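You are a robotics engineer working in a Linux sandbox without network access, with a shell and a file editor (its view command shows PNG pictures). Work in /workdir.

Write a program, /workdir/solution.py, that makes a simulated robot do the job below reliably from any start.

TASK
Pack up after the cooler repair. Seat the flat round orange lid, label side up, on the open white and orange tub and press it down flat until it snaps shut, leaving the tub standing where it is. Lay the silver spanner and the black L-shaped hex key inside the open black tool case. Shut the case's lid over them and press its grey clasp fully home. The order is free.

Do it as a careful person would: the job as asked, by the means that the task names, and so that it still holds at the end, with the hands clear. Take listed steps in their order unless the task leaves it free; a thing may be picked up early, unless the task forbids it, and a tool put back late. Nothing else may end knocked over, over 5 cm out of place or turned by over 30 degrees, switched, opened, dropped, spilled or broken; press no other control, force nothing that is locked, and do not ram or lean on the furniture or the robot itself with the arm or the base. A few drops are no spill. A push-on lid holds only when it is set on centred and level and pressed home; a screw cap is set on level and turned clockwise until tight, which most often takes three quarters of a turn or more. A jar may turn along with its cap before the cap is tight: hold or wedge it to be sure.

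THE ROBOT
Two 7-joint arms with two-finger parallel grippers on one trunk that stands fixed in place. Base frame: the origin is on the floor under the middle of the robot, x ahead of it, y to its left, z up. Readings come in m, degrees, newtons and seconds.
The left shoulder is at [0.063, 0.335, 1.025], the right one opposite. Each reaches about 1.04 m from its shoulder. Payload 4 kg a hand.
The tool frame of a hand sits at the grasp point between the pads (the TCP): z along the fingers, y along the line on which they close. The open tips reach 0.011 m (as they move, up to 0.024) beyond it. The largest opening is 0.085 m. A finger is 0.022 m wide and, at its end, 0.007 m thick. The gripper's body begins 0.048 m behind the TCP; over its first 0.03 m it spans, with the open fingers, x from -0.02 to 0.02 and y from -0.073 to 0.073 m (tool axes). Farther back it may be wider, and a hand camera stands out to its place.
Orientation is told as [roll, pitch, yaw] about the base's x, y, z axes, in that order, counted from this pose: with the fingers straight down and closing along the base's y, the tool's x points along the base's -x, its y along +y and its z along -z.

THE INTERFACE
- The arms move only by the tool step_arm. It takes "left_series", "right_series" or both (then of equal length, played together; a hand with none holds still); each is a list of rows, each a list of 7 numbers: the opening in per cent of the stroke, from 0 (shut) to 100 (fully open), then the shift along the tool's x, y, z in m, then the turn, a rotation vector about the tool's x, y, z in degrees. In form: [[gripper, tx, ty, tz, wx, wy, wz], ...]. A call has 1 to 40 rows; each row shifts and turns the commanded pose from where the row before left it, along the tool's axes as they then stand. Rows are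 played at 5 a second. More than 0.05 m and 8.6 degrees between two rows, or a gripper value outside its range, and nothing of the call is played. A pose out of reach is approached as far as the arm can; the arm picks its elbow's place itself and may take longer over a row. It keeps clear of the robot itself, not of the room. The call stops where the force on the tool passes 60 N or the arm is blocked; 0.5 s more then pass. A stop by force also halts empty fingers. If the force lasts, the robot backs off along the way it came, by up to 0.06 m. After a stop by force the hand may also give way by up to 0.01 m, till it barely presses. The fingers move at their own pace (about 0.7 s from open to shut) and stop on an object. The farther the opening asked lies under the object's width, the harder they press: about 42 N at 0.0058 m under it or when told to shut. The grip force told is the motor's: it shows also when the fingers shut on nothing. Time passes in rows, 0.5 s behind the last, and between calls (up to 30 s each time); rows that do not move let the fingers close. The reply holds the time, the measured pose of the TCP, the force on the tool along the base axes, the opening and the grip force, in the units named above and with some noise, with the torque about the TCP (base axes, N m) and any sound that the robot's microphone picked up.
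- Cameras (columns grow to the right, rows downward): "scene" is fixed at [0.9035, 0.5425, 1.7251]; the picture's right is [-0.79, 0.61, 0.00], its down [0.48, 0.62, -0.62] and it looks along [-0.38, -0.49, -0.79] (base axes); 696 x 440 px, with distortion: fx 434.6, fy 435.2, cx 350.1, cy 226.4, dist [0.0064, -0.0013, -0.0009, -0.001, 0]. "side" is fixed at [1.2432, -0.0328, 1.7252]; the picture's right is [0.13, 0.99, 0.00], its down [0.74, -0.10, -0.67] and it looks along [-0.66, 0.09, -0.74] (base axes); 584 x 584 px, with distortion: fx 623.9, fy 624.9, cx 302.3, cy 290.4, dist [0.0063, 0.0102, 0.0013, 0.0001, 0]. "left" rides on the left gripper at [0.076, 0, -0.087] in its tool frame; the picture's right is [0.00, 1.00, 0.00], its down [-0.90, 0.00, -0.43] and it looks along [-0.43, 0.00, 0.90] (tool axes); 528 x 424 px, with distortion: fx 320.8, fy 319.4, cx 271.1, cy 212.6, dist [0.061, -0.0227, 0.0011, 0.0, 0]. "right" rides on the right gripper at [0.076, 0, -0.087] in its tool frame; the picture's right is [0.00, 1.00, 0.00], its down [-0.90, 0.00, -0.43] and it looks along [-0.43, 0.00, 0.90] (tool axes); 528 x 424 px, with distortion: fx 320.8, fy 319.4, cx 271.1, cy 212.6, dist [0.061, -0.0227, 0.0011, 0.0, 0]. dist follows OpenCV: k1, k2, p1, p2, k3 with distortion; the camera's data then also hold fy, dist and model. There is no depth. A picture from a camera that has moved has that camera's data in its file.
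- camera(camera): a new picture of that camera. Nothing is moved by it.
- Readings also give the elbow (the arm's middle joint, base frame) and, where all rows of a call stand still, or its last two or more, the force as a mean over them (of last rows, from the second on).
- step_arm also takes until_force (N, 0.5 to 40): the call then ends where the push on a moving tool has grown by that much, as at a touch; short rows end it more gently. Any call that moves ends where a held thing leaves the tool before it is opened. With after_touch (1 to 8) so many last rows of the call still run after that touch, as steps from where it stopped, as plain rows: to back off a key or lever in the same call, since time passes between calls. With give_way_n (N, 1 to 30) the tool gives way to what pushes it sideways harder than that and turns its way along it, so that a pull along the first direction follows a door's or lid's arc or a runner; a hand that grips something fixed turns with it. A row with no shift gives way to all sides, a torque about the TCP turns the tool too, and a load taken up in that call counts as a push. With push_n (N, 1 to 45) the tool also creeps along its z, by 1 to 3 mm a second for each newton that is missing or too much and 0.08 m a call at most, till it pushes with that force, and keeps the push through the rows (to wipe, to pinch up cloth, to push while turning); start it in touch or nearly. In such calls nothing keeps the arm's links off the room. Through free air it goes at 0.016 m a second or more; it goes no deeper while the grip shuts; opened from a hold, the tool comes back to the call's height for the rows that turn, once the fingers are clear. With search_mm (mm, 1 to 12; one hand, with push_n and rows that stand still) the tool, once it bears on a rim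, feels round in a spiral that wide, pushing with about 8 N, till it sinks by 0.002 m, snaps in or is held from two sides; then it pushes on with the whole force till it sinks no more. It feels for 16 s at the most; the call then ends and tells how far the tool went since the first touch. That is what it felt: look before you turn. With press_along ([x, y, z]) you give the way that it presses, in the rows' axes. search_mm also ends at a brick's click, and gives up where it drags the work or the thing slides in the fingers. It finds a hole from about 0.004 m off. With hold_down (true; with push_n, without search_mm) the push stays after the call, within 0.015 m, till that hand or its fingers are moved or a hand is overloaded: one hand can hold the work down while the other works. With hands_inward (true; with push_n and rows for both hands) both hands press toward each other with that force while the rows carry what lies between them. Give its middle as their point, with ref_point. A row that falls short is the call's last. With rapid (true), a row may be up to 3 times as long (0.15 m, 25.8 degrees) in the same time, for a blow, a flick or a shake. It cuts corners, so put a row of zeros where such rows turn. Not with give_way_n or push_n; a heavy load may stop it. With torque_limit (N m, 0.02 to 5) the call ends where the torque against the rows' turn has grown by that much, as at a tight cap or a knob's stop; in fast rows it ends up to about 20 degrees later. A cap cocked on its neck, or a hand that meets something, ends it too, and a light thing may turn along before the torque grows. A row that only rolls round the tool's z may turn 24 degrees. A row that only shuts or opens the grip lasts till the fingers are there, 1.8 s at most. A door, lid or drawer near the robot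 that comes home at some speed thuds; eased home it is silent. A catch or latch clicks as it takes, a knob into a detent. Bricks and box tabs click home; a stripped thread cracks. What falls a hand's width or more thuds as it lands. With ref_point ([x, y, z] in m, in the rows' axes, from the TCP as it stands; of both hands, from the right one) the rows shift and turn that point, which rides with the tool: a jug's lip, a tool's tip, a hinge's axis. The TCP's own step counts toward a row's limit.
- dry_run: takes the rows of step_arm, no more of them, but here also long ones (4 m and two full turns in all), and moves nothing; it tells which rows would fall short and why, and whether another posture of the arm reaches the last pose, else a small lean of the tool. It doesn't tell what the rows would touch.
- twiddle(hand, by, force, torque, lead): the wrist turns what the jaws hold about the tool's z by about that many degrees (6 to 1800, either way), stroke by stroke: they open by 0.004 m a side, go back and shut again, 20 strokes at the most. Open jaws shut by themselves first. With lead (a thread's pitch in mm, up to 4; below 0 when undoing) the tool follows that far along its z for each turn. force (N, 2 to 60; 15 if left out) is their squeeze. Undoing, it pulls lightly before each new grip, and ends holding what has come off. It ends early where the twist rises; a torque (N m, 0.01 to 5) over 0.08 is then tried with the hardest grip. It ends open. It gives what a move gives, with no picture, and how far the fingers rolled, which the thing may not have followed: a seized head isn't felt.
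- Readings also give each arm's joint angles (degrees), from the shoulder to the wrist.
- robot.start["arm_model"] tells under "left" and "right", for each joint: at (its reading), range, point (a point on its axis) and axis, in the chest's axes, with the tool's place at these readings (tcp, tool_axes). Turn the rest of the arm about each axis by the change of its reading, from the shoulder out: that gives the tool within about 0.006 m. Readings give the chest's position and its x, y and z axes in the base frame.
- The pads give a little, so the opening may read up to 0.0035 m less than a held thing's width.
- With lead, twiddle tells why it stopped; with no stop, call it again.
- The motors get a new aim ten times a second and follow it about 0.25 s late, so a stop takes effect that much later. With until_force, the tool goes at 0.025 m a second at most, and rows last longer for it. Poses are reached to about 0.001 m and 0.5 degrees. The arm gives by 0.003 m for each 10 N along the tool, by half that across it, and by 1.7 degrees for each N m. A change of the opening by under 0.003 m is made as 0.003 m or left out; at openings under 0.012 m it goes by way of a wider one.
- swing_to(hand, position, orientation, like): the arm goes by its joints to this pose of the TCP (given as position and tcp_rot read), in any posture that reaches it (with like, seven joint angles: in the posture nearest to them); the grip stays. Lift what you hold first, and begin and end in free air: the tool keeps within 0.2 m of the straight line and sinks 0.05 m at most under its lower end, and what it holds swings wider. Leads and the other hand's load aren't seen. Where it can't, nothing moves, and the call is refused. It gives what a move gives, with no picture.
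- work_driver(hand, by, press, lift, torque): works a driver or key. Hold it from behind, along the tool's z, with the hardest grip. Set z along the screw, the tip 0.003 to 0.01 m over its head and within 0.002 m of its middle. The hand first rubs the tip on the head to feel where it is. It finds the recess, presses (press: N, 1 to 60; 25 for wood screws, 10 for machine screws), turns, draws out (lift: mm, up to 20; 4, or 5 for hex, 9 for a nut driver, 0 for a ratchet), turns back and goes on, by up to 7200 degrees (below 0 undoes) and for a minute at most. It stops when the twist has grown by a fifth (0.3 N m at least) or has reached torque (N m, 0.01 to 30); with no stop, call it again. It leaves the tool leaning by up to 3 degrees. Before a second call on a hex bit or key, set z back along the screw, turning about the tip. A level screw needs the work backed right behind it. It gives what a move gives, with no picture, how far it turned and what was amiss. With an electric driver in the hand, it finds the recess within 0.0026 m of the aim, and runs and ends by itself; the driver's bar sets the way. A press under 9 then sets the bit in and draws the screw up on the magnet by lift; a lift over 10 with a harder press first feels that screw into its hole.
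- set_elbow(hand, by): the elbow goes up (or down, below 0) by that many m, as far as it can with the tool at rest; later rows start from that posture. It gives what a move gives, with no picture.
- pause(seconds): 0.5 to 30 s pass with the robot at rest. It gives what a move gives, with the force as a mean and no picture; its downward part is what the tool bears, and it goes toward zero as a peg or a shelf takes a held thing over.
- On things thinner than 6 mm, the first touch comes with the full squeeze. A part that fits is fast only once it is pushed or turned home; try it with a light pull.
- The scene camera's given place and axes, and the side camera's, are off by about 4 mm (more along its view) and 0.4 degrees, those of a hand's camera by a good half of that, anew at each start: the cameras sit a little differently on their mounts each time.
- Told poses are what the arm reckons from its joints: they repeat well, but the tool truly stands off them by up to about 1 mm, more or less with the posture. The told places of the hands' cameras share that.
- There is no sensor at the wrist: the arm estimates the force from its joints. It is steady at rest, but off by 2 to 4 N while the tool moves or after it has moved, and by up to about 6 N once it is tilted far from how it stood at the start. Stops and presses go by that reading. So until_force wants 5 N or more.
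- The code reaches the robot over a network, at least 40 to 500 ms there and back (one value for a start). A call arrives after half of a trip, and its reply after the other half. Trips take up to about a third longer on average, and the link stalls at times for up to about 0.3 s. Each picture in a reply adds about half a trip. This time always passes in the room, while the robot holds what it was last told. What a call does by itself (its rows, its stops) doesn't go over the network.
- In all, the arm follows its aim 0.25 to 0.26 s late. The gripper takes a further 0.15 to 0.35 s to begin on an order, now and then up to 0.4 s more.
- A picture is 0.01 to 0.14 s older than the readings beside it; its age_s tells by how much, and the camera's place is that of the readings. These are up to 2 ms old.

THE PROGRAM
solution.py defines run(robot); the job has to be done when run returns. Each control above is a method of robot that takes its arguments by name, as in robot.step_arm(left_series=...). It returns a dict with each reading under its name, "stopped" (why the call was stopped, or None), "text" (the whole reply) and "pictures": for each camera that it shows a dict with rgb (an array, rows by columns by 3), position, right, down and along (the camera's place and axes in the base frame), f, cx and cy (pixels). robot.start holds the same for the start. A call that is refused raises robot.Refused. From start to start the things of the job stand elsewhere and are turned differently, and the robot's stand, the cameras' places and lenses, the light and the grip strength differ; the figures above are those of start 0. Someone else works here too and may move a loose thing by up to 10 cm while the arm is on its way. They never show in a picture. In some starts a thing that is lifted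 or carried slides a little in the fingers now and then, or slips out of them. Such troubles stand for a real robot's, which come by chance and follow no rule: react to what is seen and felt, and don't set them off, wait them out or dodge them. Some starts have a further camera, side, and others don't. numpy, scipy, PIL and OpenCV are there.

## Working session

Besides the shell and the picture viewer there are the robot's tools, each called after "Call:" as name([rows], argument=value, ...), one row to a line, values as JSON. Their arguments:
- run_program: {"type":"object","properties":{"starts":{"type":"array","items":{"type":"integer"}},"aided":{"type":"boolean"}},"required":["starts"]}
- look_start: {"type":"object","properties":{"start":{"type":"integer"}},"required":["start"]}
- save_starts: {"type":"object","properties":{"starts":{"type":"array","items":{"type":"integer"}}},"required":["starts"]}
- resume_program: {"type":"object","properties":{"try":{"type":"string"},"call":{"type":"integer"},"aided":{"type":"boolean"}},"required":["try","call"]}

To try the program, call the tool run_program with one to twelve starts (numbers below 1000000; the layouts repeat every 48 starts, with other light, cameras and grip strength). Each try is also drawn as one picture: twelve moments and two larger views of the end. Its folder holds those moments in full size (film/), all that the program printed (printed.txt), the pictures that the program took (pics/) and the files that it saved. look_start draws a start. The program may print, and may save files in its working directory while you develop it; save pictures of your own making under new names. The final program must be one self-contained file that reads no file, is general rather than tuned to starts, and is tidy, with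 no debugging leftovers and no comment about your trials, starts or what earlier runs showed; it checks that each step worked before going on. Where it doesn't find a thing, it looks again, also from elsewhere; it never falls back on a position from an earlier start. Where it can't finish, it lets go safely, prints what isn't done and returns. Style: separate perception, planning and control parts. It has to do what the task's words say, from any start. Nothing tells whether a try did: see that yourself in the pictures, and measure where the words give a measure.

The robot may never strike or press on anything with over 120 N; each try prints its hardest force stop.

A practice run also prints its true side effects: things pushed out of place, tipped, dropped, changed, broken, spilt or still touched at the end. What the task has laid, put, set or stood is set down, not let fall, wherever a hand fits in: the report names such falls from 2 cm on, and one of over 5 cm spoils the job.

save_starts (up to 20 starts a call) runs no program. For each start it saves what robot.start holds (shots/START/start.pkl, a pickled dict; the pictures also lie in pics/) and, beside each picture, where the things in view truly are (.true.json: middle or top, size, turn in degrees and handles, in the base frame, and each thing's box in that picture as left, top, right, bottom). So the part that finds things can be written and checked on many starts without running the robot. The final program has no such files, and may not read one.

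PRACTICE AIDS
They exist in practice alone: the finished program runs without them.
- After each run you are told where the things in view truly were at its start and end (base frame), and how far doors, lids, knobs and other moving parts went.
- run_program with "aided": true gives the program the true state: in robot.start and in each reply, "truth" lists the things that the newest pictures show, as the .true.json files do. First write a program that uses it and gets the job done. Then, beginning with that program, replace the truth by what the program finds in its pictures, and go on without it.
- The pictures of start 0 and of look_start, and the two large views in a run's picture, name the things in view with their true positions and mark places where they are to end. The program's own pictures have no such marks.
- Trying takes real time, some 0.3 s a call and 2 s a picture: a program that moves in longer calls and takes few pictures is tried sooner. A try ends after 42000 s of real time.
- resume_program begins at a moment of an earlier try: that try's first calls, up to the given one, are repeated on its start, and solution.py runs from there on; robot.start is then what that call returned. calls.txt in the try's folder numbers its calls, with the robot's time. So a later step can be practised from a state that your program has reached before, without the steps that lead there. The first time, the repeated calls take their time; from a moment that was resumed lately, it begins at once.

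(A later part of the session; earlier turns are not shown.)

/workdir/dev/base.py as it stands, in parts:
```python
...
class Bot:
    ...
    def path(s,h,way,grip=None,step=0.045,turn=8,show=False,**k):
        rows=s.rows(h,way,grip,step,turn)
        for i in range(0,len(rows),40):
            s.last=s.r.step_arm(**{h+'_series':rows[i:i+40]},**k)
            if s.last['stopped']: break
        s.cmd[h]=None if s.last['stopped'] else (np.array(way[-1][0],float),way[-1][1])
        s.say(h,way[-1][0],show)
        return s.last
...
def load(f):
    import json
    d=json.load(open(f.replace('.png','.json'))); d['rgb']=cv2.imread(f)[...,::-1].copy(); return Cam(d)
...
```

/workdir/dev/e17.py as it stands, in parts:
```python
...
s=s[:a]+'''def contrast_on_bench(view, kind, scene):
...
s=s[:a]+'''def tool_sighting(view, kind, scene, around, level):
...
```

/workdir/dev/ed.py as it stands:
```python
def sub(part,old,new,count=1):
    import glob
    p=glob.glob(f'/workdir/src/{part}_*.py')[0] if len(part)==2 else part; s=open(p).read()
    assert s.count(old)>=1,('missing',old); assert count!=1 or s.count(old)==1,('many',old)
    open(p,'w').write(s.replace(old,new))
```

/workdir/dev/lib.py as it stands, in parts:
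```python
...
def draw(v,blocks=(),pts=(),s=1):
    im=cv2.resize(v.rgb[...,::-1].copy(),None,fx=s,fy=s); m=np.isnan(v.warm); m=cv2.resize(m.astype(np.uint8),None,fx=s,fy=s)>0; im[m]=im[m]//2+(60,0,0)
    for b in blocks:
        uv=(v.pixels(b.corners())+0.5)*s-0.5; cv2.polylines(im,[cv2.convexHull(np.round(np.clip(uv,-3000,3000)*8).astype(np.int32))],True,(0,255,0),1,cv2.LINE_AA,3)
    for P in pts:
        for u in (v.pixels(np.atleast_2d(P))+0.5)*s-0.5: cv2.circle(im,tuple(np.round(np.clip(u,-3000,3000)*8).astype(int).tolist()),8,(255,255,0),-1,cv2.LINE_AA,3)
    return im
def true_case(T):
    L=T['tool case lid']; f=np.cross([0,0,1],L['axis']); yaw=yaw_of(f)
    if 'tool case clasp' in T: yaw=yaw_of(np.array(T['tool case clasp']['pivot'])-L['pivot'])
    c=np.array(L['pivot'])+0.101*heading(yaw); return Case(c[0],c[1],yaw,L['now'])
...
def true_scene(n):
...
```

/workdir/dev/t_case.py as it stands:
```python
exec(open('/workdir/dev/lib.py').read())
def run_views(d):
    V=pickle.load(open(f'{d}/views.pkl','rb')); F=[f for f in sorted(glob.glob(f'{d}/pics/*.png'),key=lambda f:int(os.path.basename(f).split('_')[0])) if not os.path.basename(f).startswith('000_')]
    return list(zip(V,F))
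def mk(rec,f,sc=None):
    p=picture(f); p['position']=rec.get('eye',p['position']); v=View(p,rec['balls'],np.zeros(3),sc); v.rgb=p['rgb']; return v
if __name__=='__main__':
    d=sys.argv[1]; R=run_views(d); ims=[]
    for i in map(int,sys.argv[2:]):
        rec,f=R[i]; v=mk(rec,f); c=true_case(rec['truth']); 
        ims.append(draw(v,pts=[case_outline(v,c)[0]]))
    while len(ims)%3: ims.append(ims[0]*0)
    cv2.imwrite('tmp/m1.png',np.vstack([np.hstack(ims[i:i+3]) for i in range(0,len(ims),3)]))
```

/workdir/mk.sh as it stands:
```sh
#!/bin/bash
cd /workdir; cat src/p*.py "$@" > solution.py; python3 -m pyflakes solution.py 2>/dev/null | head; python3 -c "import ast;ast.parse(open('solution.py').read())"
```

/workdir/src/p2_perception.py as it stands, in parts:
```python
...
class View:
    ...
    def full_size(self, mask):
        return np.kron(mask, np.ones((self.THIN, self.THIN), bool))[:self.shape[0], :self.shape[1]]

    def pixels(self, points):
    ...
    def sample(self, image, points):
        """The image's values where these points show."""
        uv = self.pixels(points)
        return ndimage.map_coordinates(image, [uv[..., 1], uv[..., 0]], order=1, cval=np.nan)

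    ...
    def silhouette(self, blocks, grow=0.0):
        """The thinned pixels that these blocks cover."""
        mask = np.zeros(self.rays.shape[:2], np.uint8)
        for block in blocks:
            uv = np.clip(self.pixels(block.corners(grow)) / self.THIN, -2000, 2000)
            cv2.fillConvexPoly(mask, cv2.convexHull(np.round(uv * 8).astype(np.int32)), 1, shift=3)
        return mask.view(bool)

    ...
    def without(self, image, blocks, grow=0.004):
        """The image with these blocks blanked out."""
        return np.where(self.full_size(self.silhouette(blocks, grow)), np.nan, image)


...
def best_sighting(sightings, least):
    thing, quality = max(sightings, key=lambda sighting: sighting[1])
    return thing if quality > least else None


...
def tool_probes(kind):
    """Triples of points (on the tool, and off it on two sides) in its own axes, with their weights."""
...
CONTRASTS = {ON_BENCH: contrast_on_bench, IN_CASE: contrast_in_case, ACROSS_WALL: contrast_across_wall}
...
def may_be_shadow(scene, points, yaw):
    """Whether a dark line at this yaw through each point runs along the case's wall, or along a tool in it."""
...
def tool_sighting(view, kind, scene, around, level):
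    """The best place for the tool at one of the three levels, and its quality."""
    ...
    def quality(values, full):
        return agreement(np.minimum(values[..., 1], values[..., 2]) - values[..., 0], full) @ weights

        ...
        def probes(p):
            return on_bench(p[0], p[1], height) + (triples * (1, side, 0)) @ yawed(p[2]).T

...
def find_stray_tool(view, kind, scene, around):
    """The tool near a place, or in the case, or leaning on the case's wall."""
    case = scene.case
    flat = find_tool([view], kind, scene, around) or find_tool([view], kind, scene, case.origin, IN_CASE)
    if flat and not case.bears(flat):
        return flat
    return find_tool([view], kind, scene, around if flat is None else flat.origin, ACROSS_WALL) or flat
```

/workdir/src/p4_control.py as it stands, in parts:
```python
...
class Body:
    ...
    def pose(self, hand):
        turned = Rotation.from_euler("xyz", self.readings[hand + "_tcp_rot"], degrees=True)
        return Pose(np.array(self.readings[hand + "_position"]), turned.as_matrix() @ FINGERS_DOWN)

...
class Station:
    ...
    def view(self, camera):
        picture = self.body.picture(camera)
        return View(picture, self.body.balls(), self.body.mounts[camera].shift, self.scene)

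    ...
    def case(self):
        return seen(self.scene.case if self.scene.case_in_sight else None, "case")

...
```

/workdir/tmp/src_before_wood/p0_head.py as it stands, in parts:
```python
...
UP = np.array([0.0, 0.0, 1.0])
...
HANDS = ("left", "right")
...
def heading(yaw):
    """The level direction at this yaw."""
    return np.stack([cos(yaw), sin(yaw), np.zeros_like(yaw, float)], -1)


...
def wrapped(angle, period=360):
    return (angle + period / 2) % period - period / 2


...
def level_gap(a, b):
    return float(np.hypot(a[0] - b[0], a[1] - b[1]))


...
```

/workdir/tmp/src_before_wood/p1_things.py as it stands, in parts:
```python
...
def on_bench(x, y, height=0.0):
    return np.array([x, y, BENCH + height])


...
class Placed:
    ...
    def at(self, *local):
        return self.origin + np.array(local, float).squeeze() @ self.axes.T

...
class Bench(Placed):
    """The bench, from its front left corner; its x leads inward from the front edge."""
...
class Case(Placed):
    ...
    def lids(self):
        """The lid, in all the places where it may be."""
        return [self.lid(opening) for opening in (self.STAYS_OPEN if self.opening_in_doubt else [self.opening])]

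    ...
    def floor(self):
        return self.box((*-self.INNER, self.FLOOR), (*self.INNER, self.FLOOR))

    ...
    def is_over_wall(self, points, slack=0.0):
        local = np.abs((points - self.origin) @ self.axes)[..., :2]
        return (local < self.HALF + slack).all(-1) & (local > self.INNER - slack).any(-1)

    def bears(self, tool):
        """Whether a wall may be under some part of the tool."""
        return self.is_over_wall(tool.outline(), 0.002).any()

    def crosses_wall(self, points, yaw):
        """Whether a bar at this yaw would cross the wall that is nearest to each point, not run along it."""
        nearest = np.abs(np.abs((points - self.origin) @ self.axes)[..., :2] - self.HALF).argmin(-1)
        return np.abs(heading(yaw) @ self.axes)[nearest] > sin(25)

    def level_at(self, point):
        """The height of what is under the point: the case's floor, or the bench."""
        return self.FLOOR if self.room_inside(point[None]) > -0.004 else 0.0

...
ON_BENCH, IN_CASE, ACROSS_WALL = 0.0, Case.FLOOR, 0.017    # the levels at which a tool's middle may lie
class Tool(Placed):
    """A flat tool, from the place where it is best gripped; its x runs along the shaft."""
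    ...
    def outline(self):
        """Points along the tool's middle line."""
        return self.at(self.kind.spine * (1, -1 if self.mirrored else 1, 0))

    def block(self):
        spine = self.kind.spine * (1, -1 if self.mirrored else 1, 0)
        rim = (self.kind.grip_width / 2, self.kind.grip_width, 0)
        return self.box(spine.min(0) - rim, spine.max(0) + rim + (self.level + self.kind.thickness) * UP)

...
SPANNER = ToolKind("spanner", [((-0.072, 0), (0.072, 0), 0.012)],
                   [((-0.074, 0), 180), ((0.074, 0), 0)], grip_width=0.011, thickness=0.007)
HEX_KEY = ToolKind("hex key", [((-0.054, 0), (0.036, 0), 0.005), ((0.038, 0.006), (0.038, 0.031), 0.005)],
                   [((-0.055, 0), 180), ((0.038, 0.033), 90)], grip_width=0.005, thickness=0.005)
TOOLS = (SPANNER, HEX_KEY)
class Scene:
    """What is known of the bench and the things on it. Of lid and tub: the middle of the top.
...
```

```bash
cd /workdir && cat > dev/mk_incase.py <<'E'
# collects hand-camera views of the open case with the truth of what lies in it
exec(open('/workdir/dev/t_case.py').read().split("if __name__")[0])
out=[]
for d in sorted(glob.glob('runs/0[2-9]*')):
    if not os.path.exists(d+'/views.pkl') or int(d[5:8])<24: continue
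    try: R=run_views(d)
    except Exception as e: print(d,e); continue
    for i,(rec,f) in enumerate(R):
        T=rec['truth']
        if rec['camera'] not in HANDS or not all(k in T for k in('tool case lid','hex key','spanner')) or 'eye' not in rec: continue
        if not any(w in rec['where'] for w in('check_stowed','look_for','confirm_case','check_case','pick_tool')): continue
        c=true_case(T)
        if c.opening<80: continue
        if np.linalg.norm(rec['eye']-c.origin)>0.5: continue
        ins={}
        for k in TOOLS:
            t=T[k.name]; l=(np.array(t['centre'])-c.origin)@c.axes
            ins[k.name]=bool(abs(l[0])<0.1 and abs(l[1])<0.125 and l[2]<0.009)
        out.append((d,i,rec,f,ins))
pickle.dump(out,open('tmp/incase.pkl','wb'))
print(len(out),sum(o[4]['hex key'] for o in out),sum(o[4]['spanner'] for o in out))
E
python3 dev/mk_incase.py; python3 - <<'E'
import pickle
o=pickle.load(open('/workdir/tmp/incase.pkl','rb'))
print(o[5][2]['truth']['hex key'])
E
```

```text
203 72 139
{'name': 'hex key', 'centre': [0.613, 0.127, 0.886], 'size': [0.095, 0.036, 0.005], 'yaw': 25.0, 'tilt': 0, 'foot_top_z': [0.884, 0.889], 'handles': [[0.611, 0.109, 0.886]]}
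```

```bash
cd /workdir && cat > dev/t_incase.py <<'E'
exec(open('/workdir/dev/t_case.py').read().split("if __name__")[0])
for f in sys.argv[1:]: exec(open(f).read())
O=pickle.load(open('tmp/incase.pkl','rb')); pos=[];neg=[]; bad=[]
for d,i,rec,f,ins in O:
    T=rec['truth']; sc=Scene(); sc.case=true_case(T); sc.bench=Bench(0.2,0.9,0)
    v=mk(rec,f); s=T['spanner']
    if ins['spanner']: sc.stowed={SPANNER:Tool(SPANNER,*s['centre'][:2],s['yaw'],level=0.004)}
    t,q=tool_sighting(v,HEX_KEY,sc,sc.case.origin,IN_CASE)
    h=np.array(T['hex key']['handles'][0]); ok=t is not None and level_gap(t.origin,h)<0.012
    u=v.pixels(h); vis=10<u[0]<518 and 10<u[1]<414 and np.isfinite(v.sample(v.bright,h[None])).all()
    tag=f'{d[5:]}:{i}'
    if ins['hex key'] and ok: pos.append((round(q,2),tag))
    else:
        neg.append((round(q,2),tag,ins['hex key']))
        if ins['hex key'] and vis: bad.append(tag)
pos.sort(); neg.sort(reverse=True)
print('right',len(pos),[f'{q} {t}' for q,t in pos[:12]],'median',pos[len(pos)//2][0]); print('wrong',[f'{q} {t} {k:d}' for q,t,k in neg[:10]]); print('missed',bad)
E
time python3 dev/t_incase.py
```

```text
right 4 ['0.85 036_start9:45', '0.89 030_start4:27', '0.92 030_start7:42', '0.93 036_start4:27'] median 0.92
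wrong ['1.0 040_start21:29 1', '1.0 040_start14:24 1', '1.0 036_start9:42 1', '1.0 036_start11:29 1', '1.0 034_start9:94 1', '1.0 030_start6:27 1', '1.0 030_start5:32 1', '0.99 040_start6:29 1', '0.99 040_start17:24 1', '0.99 040_start16:24 1']
missed ['024_start1:13', '024_start19:25', '024_start8:13', '026_start2:16', '027_start2:13', '029_start9:138', '029_start9:141', '029_start9:150', '029_start9:155', '029_start9:160', '029_start9:177', '029_start9:182', '030_start10:24', '030_start10:27', '030_start10:30', '030_start10:33', '030_start10:36', '030_start10:39', '030_start10:42', '030_start3:33', '030_start3:36', '030_start4:24', '030_start4:30', '030_start4:33', '030_start4:36', '030_start5:29', '030_start5:32', '030_start6:24', '030_start6:27', '030_start7:39', '034_start9:91', '034_start9:94', '034_start9:103', '034_start9:127', '034_start9:151', '034_start9:163', '035_start3:29', '036_start11:29', '036_start11:32', '036_start12:46', '036_start12:49', '036_start13:24', '036_start13:27', '036_start4:24', '036_start6:24', '036_start6:27', '036_start9:42', '040_start14:24', '040_start14:27', '040_start15:24', '040_start16:24', '040_start17:24', '040_start17:27', '040_start18:24', '040_start18:72', '040_start18:75', '040_start18:78', '040_start18:81', '040_start20:24', '040_start20:27', '040_start21:29', '040_start6:29', '040_start6:32']
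real	0m31.088s
user	0m30.068s
sys	0m0.236s
```

```bash
cd /workdir && python3 - <<'E'
s=open('dev/t_incase.py').read()
s=s.replace("h=np.array(T['hex key']['handles'][0]); ok=t is not None and level_gap(t.origin,h)<0.012","h=np.array(T['hex key']['centre']); ok=t is not None and level_gap(t.origin,h)<0.026 and abs(wrapped(t.yaw-T['hex key']['yaw']))<10")
open('dev/t_incase.py','w').write(s)
E
time python3 dev/t_incase.py
```

```text
right 55 ['0.47 040_start18:24', '0.49 040_start18:75', '0.51 034_start9:151', '0.52 040_start18:78', '0.57 040_start6:32', '0.6 036_start6:27', '0.63 024_start0:16', '0.67 040_start16:27', '0.76 024_start8:13', '0.78 030_start3:36', '0.81 029_start9:138', '0.85 036_start9:45'] median 0.94
wrong ['0.68 024_start8:9 0', '0.63 036_start4:12 0', '0.63 034_start9:84 0', '0.62 036_start12:49 1', '0.62 030_start4:12 0', '0.62 029_start9:182 1', '0.62 029_start9:150 1', '0.61 029_start9:155 1', '0.6 029_start9:177 1', '0.59 029_start9:24 0']
missed ['026_start2:16', '029_start9:150', '029_start9:155', '029_start9:160', '029_start9:177', '029_start9:182', '030_start4:36', '034_start9:103', '034_start9:127', '034_start9:163', '036_start11:32', '036_start12:49', '040_start18:72', '040_start18:81']
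real	0m29.689s
user	0m29.038s
sys	0m0.130s
```

```bash
cd /workdir && cat > tmp/v1.py <<'E'
def contrast_in_case(view, kind, scene):
    light=view.bright
    if kind is HEX_KEY:
        n=int(os.environ.get('N',3))
        light=np.where(np.isnan(light),np.nan,ndimage.grey_opening(np.nan_to_num(light,nan=0.3),size=n))
    image = view.without(np.log(light + 0.05) * (-1.0 if kind is SPANNER else 2.0), scene.case.lids())
    image[~view.full_size(view.silhouette([scene.case.floor()]))] = np.nan
    if kind is HEX_KEY and np.isfinite(image).any():
        image = np.minimum(image, np.nanmedian(image) + 0.15)
        if os.environ.get('M'): image=view.without(image,[t.block() for t in scene.stowed.values()],0)
    return image
CONTRASTS[IN_CASE]=contrast_in_case
E
(N=3 python3 dev/t_incase.py tmp/v1.py > tmp/o1.txt &  N=1 M=1 python3 dev/t_incase.py tmp/v1.py > tmp/o2.txt; wait); cat tmp/o1.txt tmp/o2.txt
cat > dev/t_show_in.py <<'E'
exec(open('/workdir/dev/t_case.py').read().split("if __name__")[0])
for f in sys.argv[1:]:
    if f.endswith('.py'): exec(open(f).read())
O=pickle.load(open('tmp/incase.pkl','rb')); ims=[]
for d,i,rec,f,ins in O:
    if f'{d[5:]}:{i}' not in sys.argv: continue
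    T=rec['truth']; sc=Scene(); sc.case=true_case(T); sc.bench=Bench(0.2,0.9,0)
    v=mk(rec,f); s=T['spanner']
    if ins['spanner']: sc.stowed={SPANNER:Tool(SPANNER,*s['centre'][:2],s['yaw'],level=0.004)}
    t,q=tool_sighting(v,HEX_KEY,sc,sc.case.origin,IN_CASE)
    im=draw(v,pts=[t.outline()[::4]+0.006*UP] if t else []); u=v.pixels(sc.case.origin).round().astype(int).clip(0,(527,423)); im=cv2.copyMakeBorder(im,170,170,170,170,0)[u[1]:u[1]+340,u[0]:u[0]+340].copy()
    cv2.putText(im,f'{d[5:]}:{i} {q:.2f}',(4,14),0,0.45,(0,255,255)); ims.append(im)
while len(ims)%4: ims.append(ims[0]*0)
cv2.imwrite('tmp/m1.png',np.vstack([np.hstack(ims[i:i+4]) for i in range(0,len(ims),4)]))
E
python3 dev/t_show_in.py 024_start8:9 036_start4:12 034_start9:84 036_start12:49 029_start9:150 034_start9:151 040_start6:32 036_start6:27 030_start4:36 036_start11:32 034_start9:103 026_start2:16
```

```text
right 55 ['0.46 040_start18:24', '0.49 040_start18:75', '0.51 040_start18:72', '0.52 040_start18:78', '0.57 040_start6:32', '0.6 036_start6:27', '0.63 024_start0:16', '0.67 040_start16:27', '0.76 024_start8:13', '0.78 030_start3:36', '0.81 029_start9:138', '0.85 036_start9:45'] median 0.94
wrong ['0.68 024_start8:9 0', '0.64 029_start9:155 1', '0.62 036_start12:49 1', '0.62 034_start9:84 0', '0.62 030_start4:12 0', '0.62 029_start9:182 1', '0.62 029_start9:150 1', '0.6 036_start9:17 0', '0.6 036_start4:12 0', '0.59 029_start9:24 0']
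missed ['026_start2:16', '029_start9:150', '029_start9:155', '029_start9:160', '029_start9:177', '029_start9:182', '030_start4:36', '034_start9:103', '034_start9:127', '034_start9:151', '034_start9:163', '036_start11:32', '036_start12:49', '040_start18:81']
right 57 ['0.29 034_start9:127', '0.43 040_start18:81', '0.47 040_start18:24', '0.48 036_start12:49', '0.49 040_start18:75', '0.52 040_start18:78', '0.57 040_start6:32', '0.6 036_start6:27', '0.63 024_start0:16', '0.67 040_start16:27', '0.76 024_start8:13', '0.78 030_start3:36'] median 0.93
wrong ['0.63 026_start2:12 0', '0.62 029_start9:182 1', '0.62 029_start9:150 1', '0.61 029_start9:155 1', '0.6 029_start9:177 1', '0.59 029_start9:24 0', '0.59 029_start9:19 0', '0.58 029_start9:29 0', '0.55 029_start9:53 0', '0.54 029_start9:160 1']
missed ['026_start2:16', '029_start9:150', '029_start9:155', '029_start9:160', '029_start9:177', '029_start9:182', '030_start4:36', '034_start9:103', '034_start9:151', '034_start9:163', '036_start11:32', '040_start18:72']
```

View /workdir/tmp/m1.png

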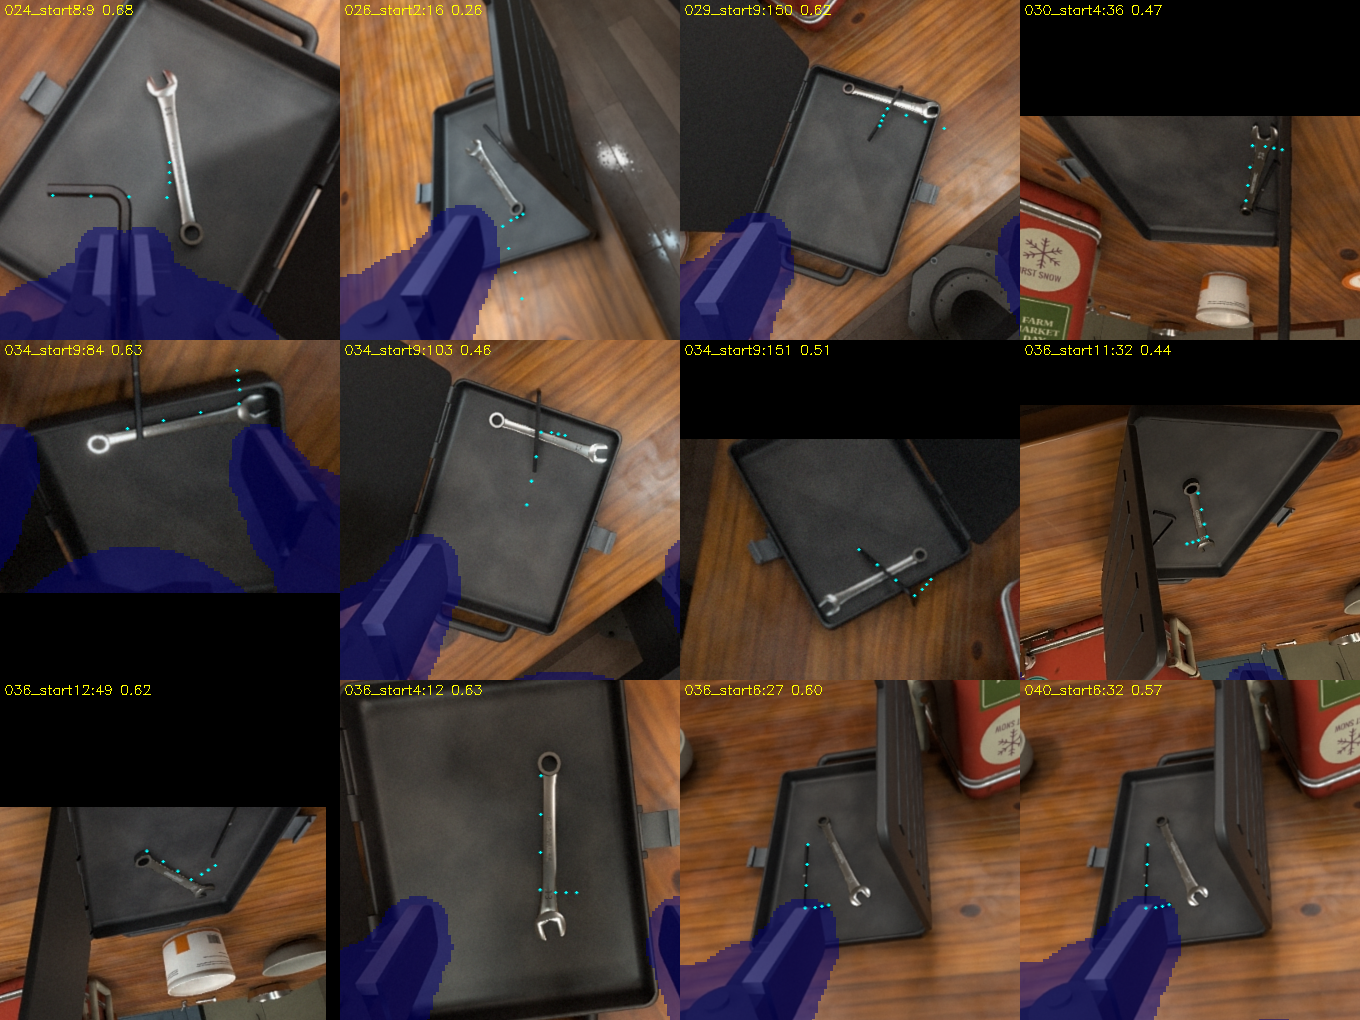

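```bash
cd /workdir && cat > tmp/d2.py <<'E'
exec(open('/workdir/dev/t_case.py').read().split("if __name__")[0])
R=run_views('runs/040_start18'); st,sc=true_scene(18); ims=[]
np.set_printoptions(linewidth=200,precision=2,suppress=True)
for i in (24,48):
    rec,f=R[i]; sc.case=true_case(rec['truth']); v=mk(rec,f,sc)
    t,q=tool_sighting(v,HEX_KEY,sc,sc.case.origin,IN_CASE); tr,w=tool_probes(HEX_KEY)
    P=t.origin+0.0065*UP+(tr*(1,-1 if t.mirrored else 1,0))@t.axes.T
    im=contrast_in_case(v,HEX_KEY,sc); print(v.sample(im,P).T); print(w)
    u=v.pixels(t.origin).round().astype(int); c=cv2.resize(np.clip(v.rgb[u[1]-60:u[1]+60,u[0]-80:u[0]+80,::-1]*2.0,0,255).astype(np.uint8),None,fx=4,fy=4,interpolation=cv2.INTER_CUBIC); ims.append(c)
cv2.imwrite('tmp/m1.png',np.hstack(ims))
E
python3 tmp/d2.py; M=1 N=1 python3 dev/t_show_in.py tmp/v1.py 026_start2:12 029_start9:24 029_start9:19 029_start9:53; cp tmp/m1.png tmp/m2.png;python3 tmp/d2.py >/dev/null
```

```text
[[  nan -1.71 -1.76 -1.76 -1.77 -1.65 -1.59 -1.67 -1.68 -1.72 -1.72 -1.7  -1.81 -1.8  -1.85 -1.85 -1.97 -2.25   nan -2.15 -1.71   nan -2.22]
 [  nan   nan   nan   nan -1.78 -1.22 -1.18 -1.11 -1.08 -1.1  -1.15 -1.09 -1.12 -1.1  -1.2  -1.2  -1.29   nan   nan   nan   nan   nan   nan]
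 [-1.07 -1.07 -1.07 -1.08 -1.08 -1.07 -1.1  -1.15 -1.17 -1.25 -1.27 -1.18 -1.25 -1.1  -1.07 -1.07 -1.08 -1.27   nan   nan   nan   nan   nan]]
[0.04 0.04 0.04 0.04 0.04 0.04 0.04 0.04 0.04 0.04 0.04 0.04 0.04 0.04 0.05 0.05 0.05 0.05 0.05 0.06 0.06 0.06 0.06]
[[-2.08 -2.36 -2.15 -1.95 -1.93 -1.59 -1.72 -1.52 -1.77 -1.78 -1.9  -1.75 -1.53 -1.44 -1.69 -1.79 -1.89 -1.98 -1.64 -2.31 -2.36 -1.85 -2.  ]
 [  nan   nan   nan   nan -1.82 -1.35 -1.26 -1.17 -1.18 -1.22 -1.21 -1.1  -1.08 -1.32 -1.14 -1.07 -1.1  -1.59   nan -1.92   nan   nan   nan]
 [-1.08 -1.05 -0.95 -0.96 -0.91 -0.84 -0.95 -1.01 -1.   -1.01 -1.01 -0.95 -0.95 -0.91 -0.88 -0.94 -1.02 -1.11 -2.07 -1.92   nan   nan   nan]]
[0.04 0.04 0.04 0.04 0.04 0.04 0.04 0.04 0.04 0.04 0.04 0.04 0.04 0.04 0.05 0.05 0.05 0.05 0.05 0.06 0.06 0.06 0.06]
```

View /workdir/tmp/m1.png

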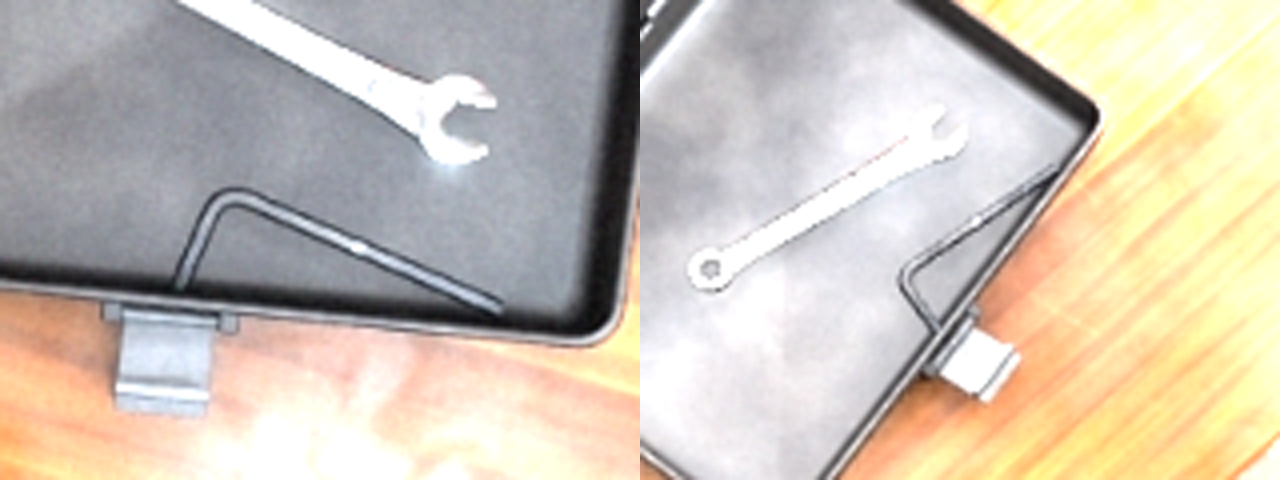

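View /workdir/tmp/m2.png

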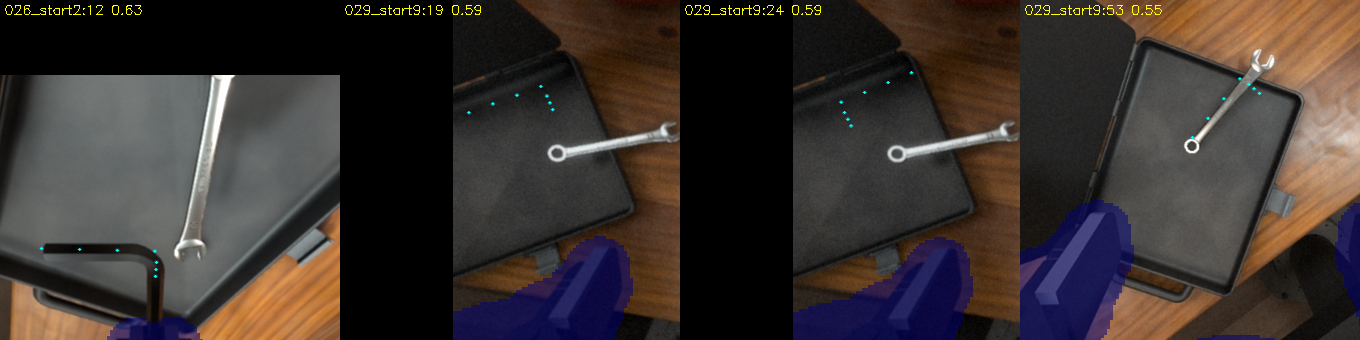

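```bash
cd /workdir && cat dev/ed.py; cat > tmp/e24.py <<'E'
import sys; sys.path.insert(0,'dev')
from ed import sub
sub('p2','''def may_be_shadow(scene, points, yaw):
    """Whether a dark line at this yaw through each point runs along the case's wall, or along a tool in it."""
    along = ~scene.case.crosses_wall(points, yaw)
    for tool in scene.stowed.values():
        if abs(wrapped(yaw - tool.yaw, 180)) < 15:
            along |= np.abs((points - tool.origin) @ tool.axes[:, 1]) < 0.02
    return along
''','''def credit(scene, kind, level, points, yaw):
    """How far a line at this yaw through each point may be trusted: shadows run along walls and along tools."""
    if kind is SPANNER or level == ON_BENCH:
        return 1.0
    case, half = scene.case, 0.04 * heading(yaw)
    along = case.is_over_wall(points + half, 0.015) & case.is_over_wall(points - half, 0.015)
    if level == ACROSS_WALL:
        along |= ~case.crosses_wall(points, yaw)
    for tool in scene.stowed.values():
        if abs(wrapped(yaw - tool.yaw, 180)) < 15:
            along |= np.abs((points - tool.origin) @ tool.axes[:, 1]) < 0.02
    return np.where(along, 0.6 * (level == IN_CASE), 1.0)
''')
sub('p2','''        scores = quality(top[rows, columns], clear)
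        if level == ACROSS_WALL and kind is HEX_KEY:
            scores *= ~may_be_shadow(scene, grid[tuple(spots.T)], yaw)
''','''        scores = quality(top[rows, columns], clear) * credit(scene, kind, level, grid[tuple(spots.T)], yaw)
''')
sub('p2','''            under = scene.case.level_at(on_bench(*pose[:2])) if level == ACROSS_WALL else level
            fits.append((Tool(kind, *pose, side < 0, under), quality(view.sample(image, probes(pose)), clear)))
''','''            place = on_bench(*pose[:2])
            under = scene.case.level_at(place) if level == ACROSS_WALL else level
            trust = credit(scene, kind, level, place, pose[2])
            fits.append((Tool(kind, *pose, side < 0, under), trust * quality(view.sample(image, probes(pose)), clear)))
''')
sub('p2','''    return best_sighting(sightings, 0.46 if level == ACROSS_WALL else 0.7)
''','''    partly_seen = level == ACROSS_WALL or (level == IN_CASE and kind is HEX_KEY)    # black against a black wall
    return best_sighting(sightings, 0.45 if partly_seen else 0.7)
''')
E
python3 tmp/e24.py; python3 dev/t_incase.py
```

```text
def sub(part,old,new,count=1):
    import glob
    p=glob.glob(f'/workdir/src/{part}_*.py')[0] if len(part)==2 else part; s=open(p).read()
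    assert s.count(old)>=1,('missing',old); assert count!=1 or s.count(old)==1,('many',old)
    open(p,'w').write(s.replace(old,new))
right 55 ['0.47 040_start18:24', '0.49 040_start18:75', '0.51 034_start9:151', '0.52 040_start18:78', '0.57 040_start6:32', '0.6 036_start6:27', '0.63 024_start0:16', '0.67 040_start16:27', '0.76 024_start8:13', '0.78 030_start3:36', '0.81 029_start9:138', '0.85 036_start9:45'] median 0.94
wrong ['0.68 024_start8:9 0', '0.66 029_start9:150 1', '0.62 029_start9:182 1', '0.59 029_start9:155 1', '0.57 026_start2:12 0', '0.55 029_start9:53 0', '0.54 029_start9:160 1', '0.53 029_start9:19 0', '0.52 029_start9:177 1', '0.52 024_start0:12 0']
missed ['026_start2:16', '029_start9:150', '029_start9:155', '029_start9:160', '029_start9:177', '029_start9:182', '030_start4:36', '034_start9:103', '034_start9:127', '034_start9:163', '036_start11:32', '036_start12:49', '040_start18:72', '040_start18:81']
```

```bash
cd /workdir && sed -i 's/for q,t,k in neg\[:10\]/for q,t,k in neg[:22]/' dev/t_incase.py && python3 dev/t_incase.py | sed -n 2p; python3 dev/t_show_in.py 029_start9:150 029_start9:182 029_start9:155 029_start9:160 029_start9:19 029_start9:177 024_start0:12 040_start18:72
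```

```text
wrong ['0.68 024_start8:9 0', '0.66 029_start9:150 1', '0.62 029_start9:182 1', '0.59 029_start9:155 1', '0.57 026_start2:12 0', '0.55 029_start9:53 0', '0.54 029_start9:160 1', '0.53 029_start9:19 0', '0.52 029_start9:177 1', '0.52 024_start0:12 0', '0.51 024_start19:10 0', '0.5 040_start14:12 0', '0.5 034_start9:127 1', '0.49 028_start9:89 0', '0.49 027_start2:4 0', '0.48 036_start12:49 1', '0.48 024_start19:21 0', '0.47 040_start18:72 1', '0.47 029_start9:131 0', '0.47 024_start1:9 0', '0.46 040_start18:81 1', '0.46 034_start9:47 0']
```

View /workdir/tmp/m1.png

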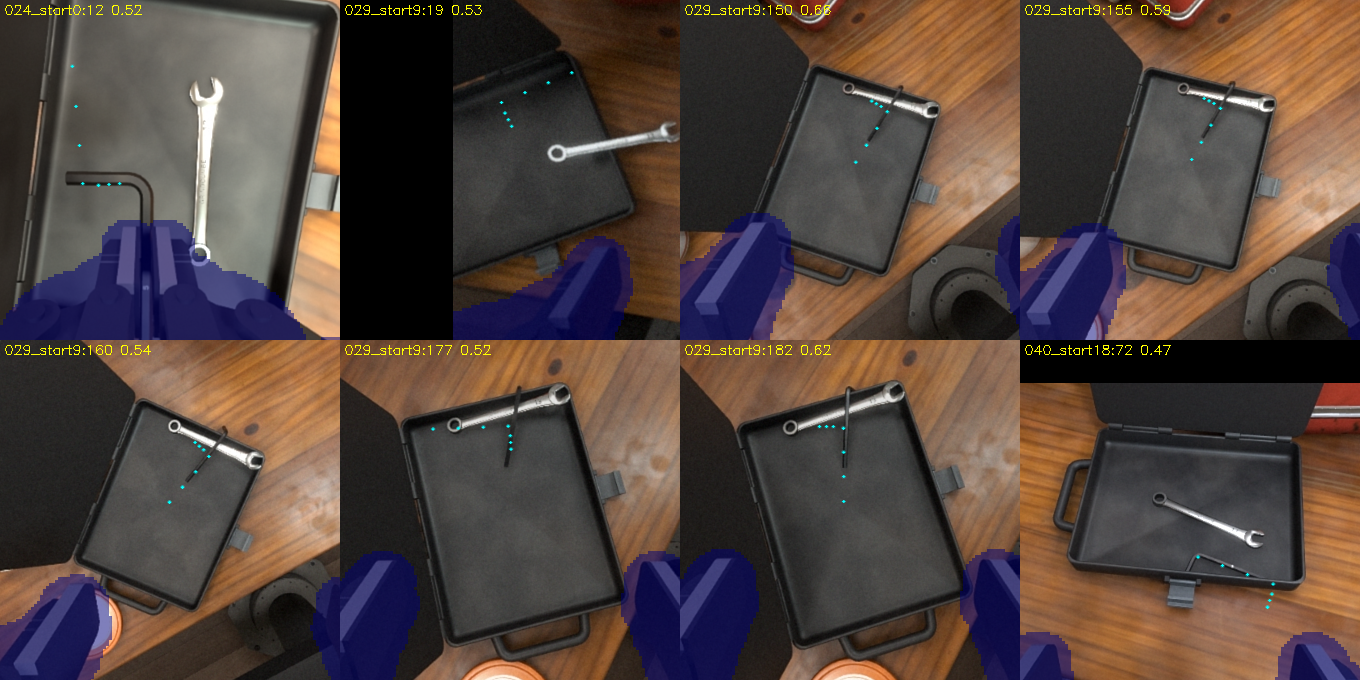

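```bash
cd /workdir && cat > tmp/e25.py <<'E'
import sys; sys.path.insert(0,'dev')
from ed import sub
sub('p2','''            place = on_bench(*pose[:2])
            under = scene.case.level_at(place) if level == ACROSS_WALL else level
            trust = credit(scene, kind, level, place, pose[2])
            fits.append((Tool(kind, *pose, side < 0, under), trust * quality(view.sample(image, probes(pose)), clear)))
''','''            place, values = on_bench(*pose[:2]), view.sample(image, probes(pose))
            under = scene.case.level_at(place) if level == ACROSS_WALL else level
            trust = credit(scene, kind, level, place, pose[2])
            if level == IN_CASE:    # what lies against a wall does not show
                trust = trust / max(np.isfinite(values).all(1) @ weights, 0.62)
            fits.append((Tool(kind, *pose, side < 0, under), trust * quality(values, clear)))
''')
sub('p2','''    partly_seen = level == ACROSS_WALL or (level == IN_CASE and kind is HEX_KEY)    # black against a black wall
    return best_sighting(sightings, 0.45 if partly_seen else 0.7)
''','''    return best_sighting(sightings, 0.46 if level == ACROSS_WALL else 0.7)
''')
E
python3 tmp/e25.py; python3 dev/t_incase.py; python3 tmp/d1.py
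```

```text
right 58 ['0.68 034_start9:127', '0.71 034_start9:103', '0.73 029_start9:160', '0.75 040_start18:24', '0.76 024_start8:13', '0.77 036_start12:49', '0.8 040_start18:75', '0.81 029_start9:138', '0.82 034_start9:151', '0.88 030_start10:24', '0.89 030_start4:27', '0.89 030_start7:39'] median 0.96
wrong ['0.91 029_start9:155 1', '0.84 026_start2:12 0', '0.83 029_start9:53 0', '0.8 040_start18:78 1', '0.78 029_start9:177 1', '0.76 040_start18:72 1', '0.76 024_start1:9 0', '0.75 029_start9:182 1', '0.75 029_start9:131 0', '0.71 027_start2:9 0', '0.71 024_start19:21 0', '0.69 040_start18:81 1', '0.69 034_start9:46 0', '0.68 029_start9:19 0', '0.68 024_start8:9 0', '0.68 024_start0:12 0', '0.67 029_start9:29 0', '0.67 028_start9:89 0', '0.66 029_start9:150 1', '0.65 034_start9:47 0', '0.61 036_start13:12 0', '0.58 036_start9:30 0']
missed ['026_start2:16', '029_start9:150', '029_start9:155', '029_start9:177', '029_start9:182', '030_start4:36', '034_start9:163', '036_start11:32', '040_start18:72', '040_start18:78', '040_start18:81']
20 [0.092 0.05  0.006] 84.0 0.3 [ 0.089 -0.132  0.   ]
21 [0.092 0.05  0.006] 84.0 0.81 [0.079 0.052 0.   ]
24 [0.092 0.05  0.006] 84.0 0.75 [0.077 0.045 0.   ]
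36 [0.092 0.05  0.006] 84.0 0.74 [0.076 0.048 0.   ]
48 [0.092 0.05  0.006] 84.0 0.89 [0.076 0.047 0.   ]
60 [0.092 0.05  0.006] 84.0 0.68 [0.085 0.069 0.   ]
72 [0.092 0.05  0.006] 84.0 0.76 [0.083 0.068 0.   ]
```

```bash
cd /workdir && cat > dev/t_stray.py <<'E'
exec(open('/workdir/dev/t_case.py').read().split("if __name__")[0])
O=pickle.load(open('tmp/incase.pkl','rb')); ims=[]
for d,i,rec,f,ins in O:
    if f'{d[5:]}:{i}' not in sys.argv: continue
    T=rec['truth']; st,sc=true_scene(int(d.split('start')[1])); sc.case=true_case(T); sc.tools={}
    v=mk(rec,f,sc); s=T['spanner']
    if ins['spanner']: sc.stowed={SPANNER:Tool(SPANNER,*s['centre'][:2],s['yaw'],level=0.004)}
    t=find_stray_tool(v,HEX_KEY,sc,sc.case.at(0.02,0,0))
    im=draw(v,pts=[t.outline()[::4]+(0.003+t.level)*UP] if t else []); u=v.pixels(sc.case.origin).round().astype(int).clip(0,(527,423)); im=cv2.copyMakeBorder(im,170,170,170,170,0)[u[1]:u[1]+340,u[0]:u[0]+340].copy()
    cv2.putText(im,f'{d[5:]}:{i} {t and sc.case.bears(t)} {rec["where"][:10]}',(4,14),0,0.45,(0,255,255)); ims.append(im)
while len(ims)%4: ims.append(ims[0]*0)
cv2.imwrite('tmp/m1.png',np.vstack([np.hstack(ims[i:i+4]) for i in range(0,len(ims),4)]))
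E
python3 dev/t_stray.py 029_start9:155 029_start9:53 040_start18:78 029_start9:177 040_start18:72 040_start18:24 029_start9:182 029_start9:131 029_start9:160 034_start9:103 034_start9:151 034_start9:46
```

```text
(no output)
```

View /workdir/tmp/m1.png

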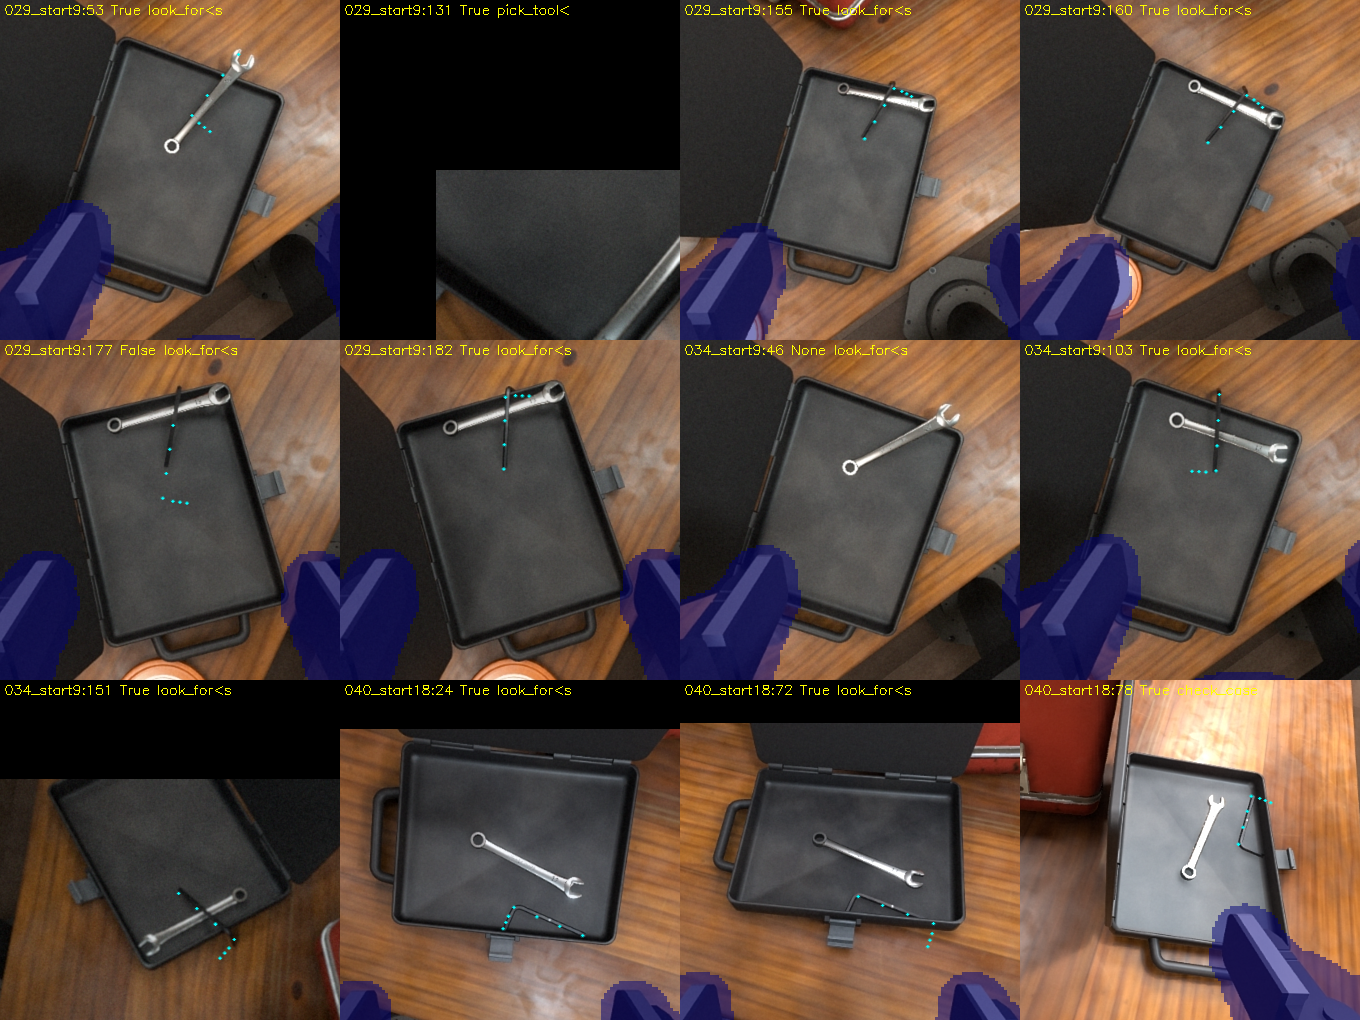

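```bash
cd /workdir && cat > tmp/e26.py <<'E'
import sys; sys.path.insert(0,'dev')
from ed import sub
sub('p2','''    case, half = scene.case, 0.04 * heading(yaw)
    along = case.is_over_wall(points + half, 0.015) & case.is_over_wall(points - half, 0.015)
    if level == ACROSS_WALL:
        along |= ~case.crosses_wall(points, yaw)
    for tool in scene.stowed.values():
        if abs(wrapped(yaw - tool.yaw, 180)) < 15:
            along |= np.abs((points - tool.origin) @ tool.axes[:, 1]) < 0.02
    return np.where(along, 0.6 * (level == IN_CASE), 1.0)
''','''    case, shaft = scene.case, points[..., None, :] + kind.spine[:13:3, :1] * heading(yaw)
    if level == IN_CASE:
        doubtful = case.is_over_wall(shaft, 0.015).all(-1)
    else:
        doubtful = ~(case.is_over_wall(shaft, 0.008).any(-1) & case.crosses_wall(points, yaw))
    for tool in scene.stowed.values():
        if abs(wrapped(yaw - tool.yaw, 180)) < 15:
            doubtful |= np.abs((points - tool.origin) @ tool.axes[:, 1]) < 0.02
    return np.where(doubtful, 0.6 * (level == IN_CASE), 1.0)
''')
E
python3 tmp/e26.py; time python3 dev/t_stray.py 029_start9:155 029_start9:150 040_start18:78 029_start9:177 040_start18:72 040_start18:24 029_start9:182 034_start9:127 029_start9:160 034_start9:103 034_start9:151 034_start9:163
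```

```text
real	0m29.458s
user	0m26.810s
sys	0m0.176s
```

View /workdir/tmp/m1.png

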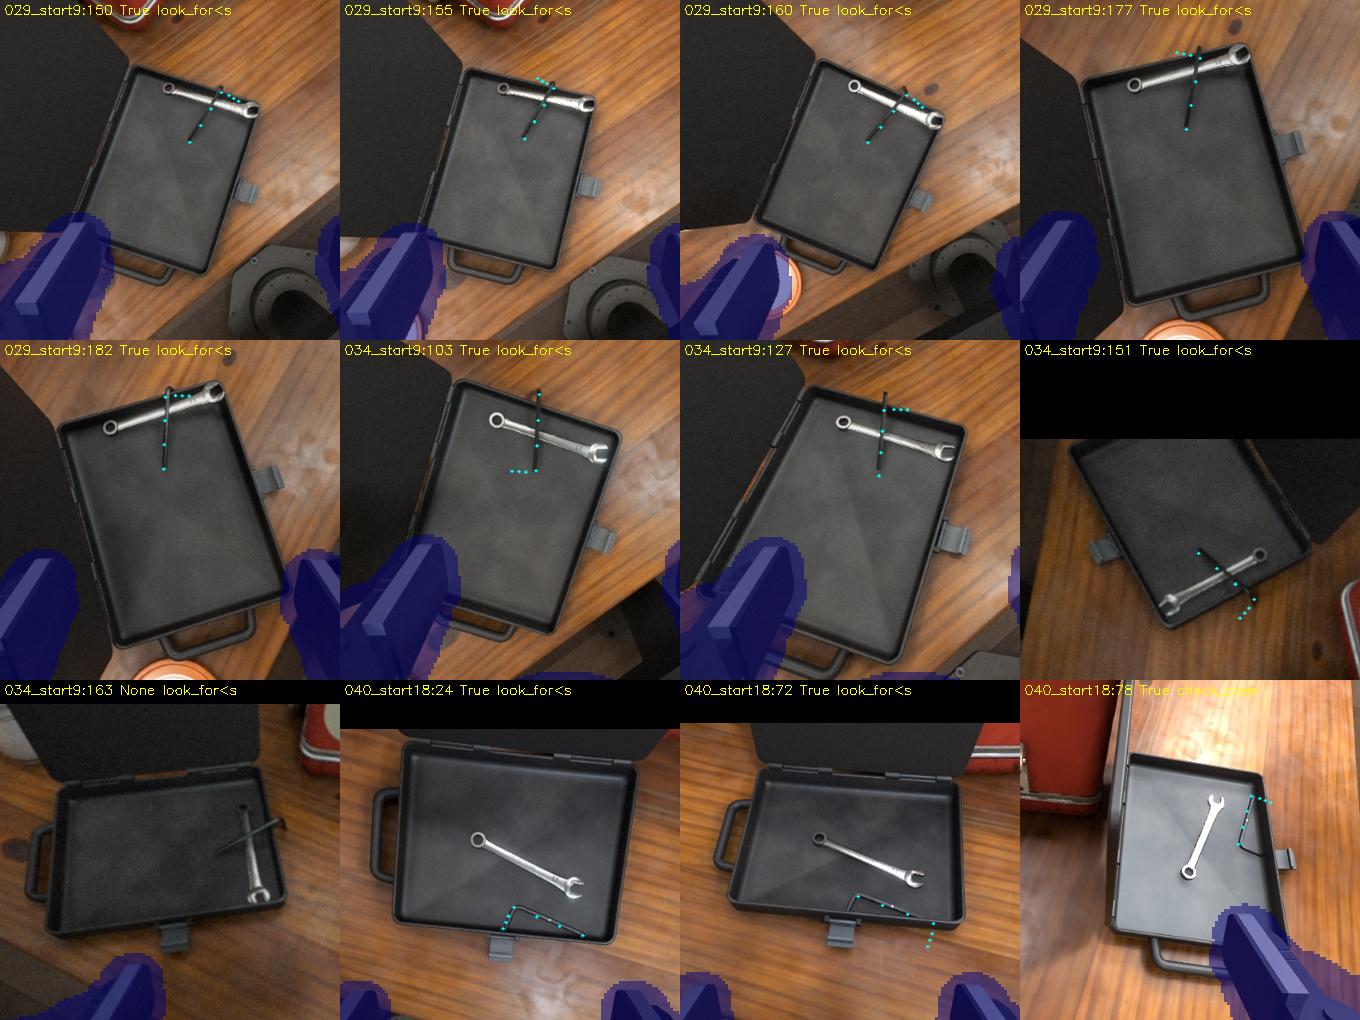

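```bash
cd /workdir && ./mk.sh dev/trace.py && cp -r src tmp/src_041
```

```text
(no output)
```

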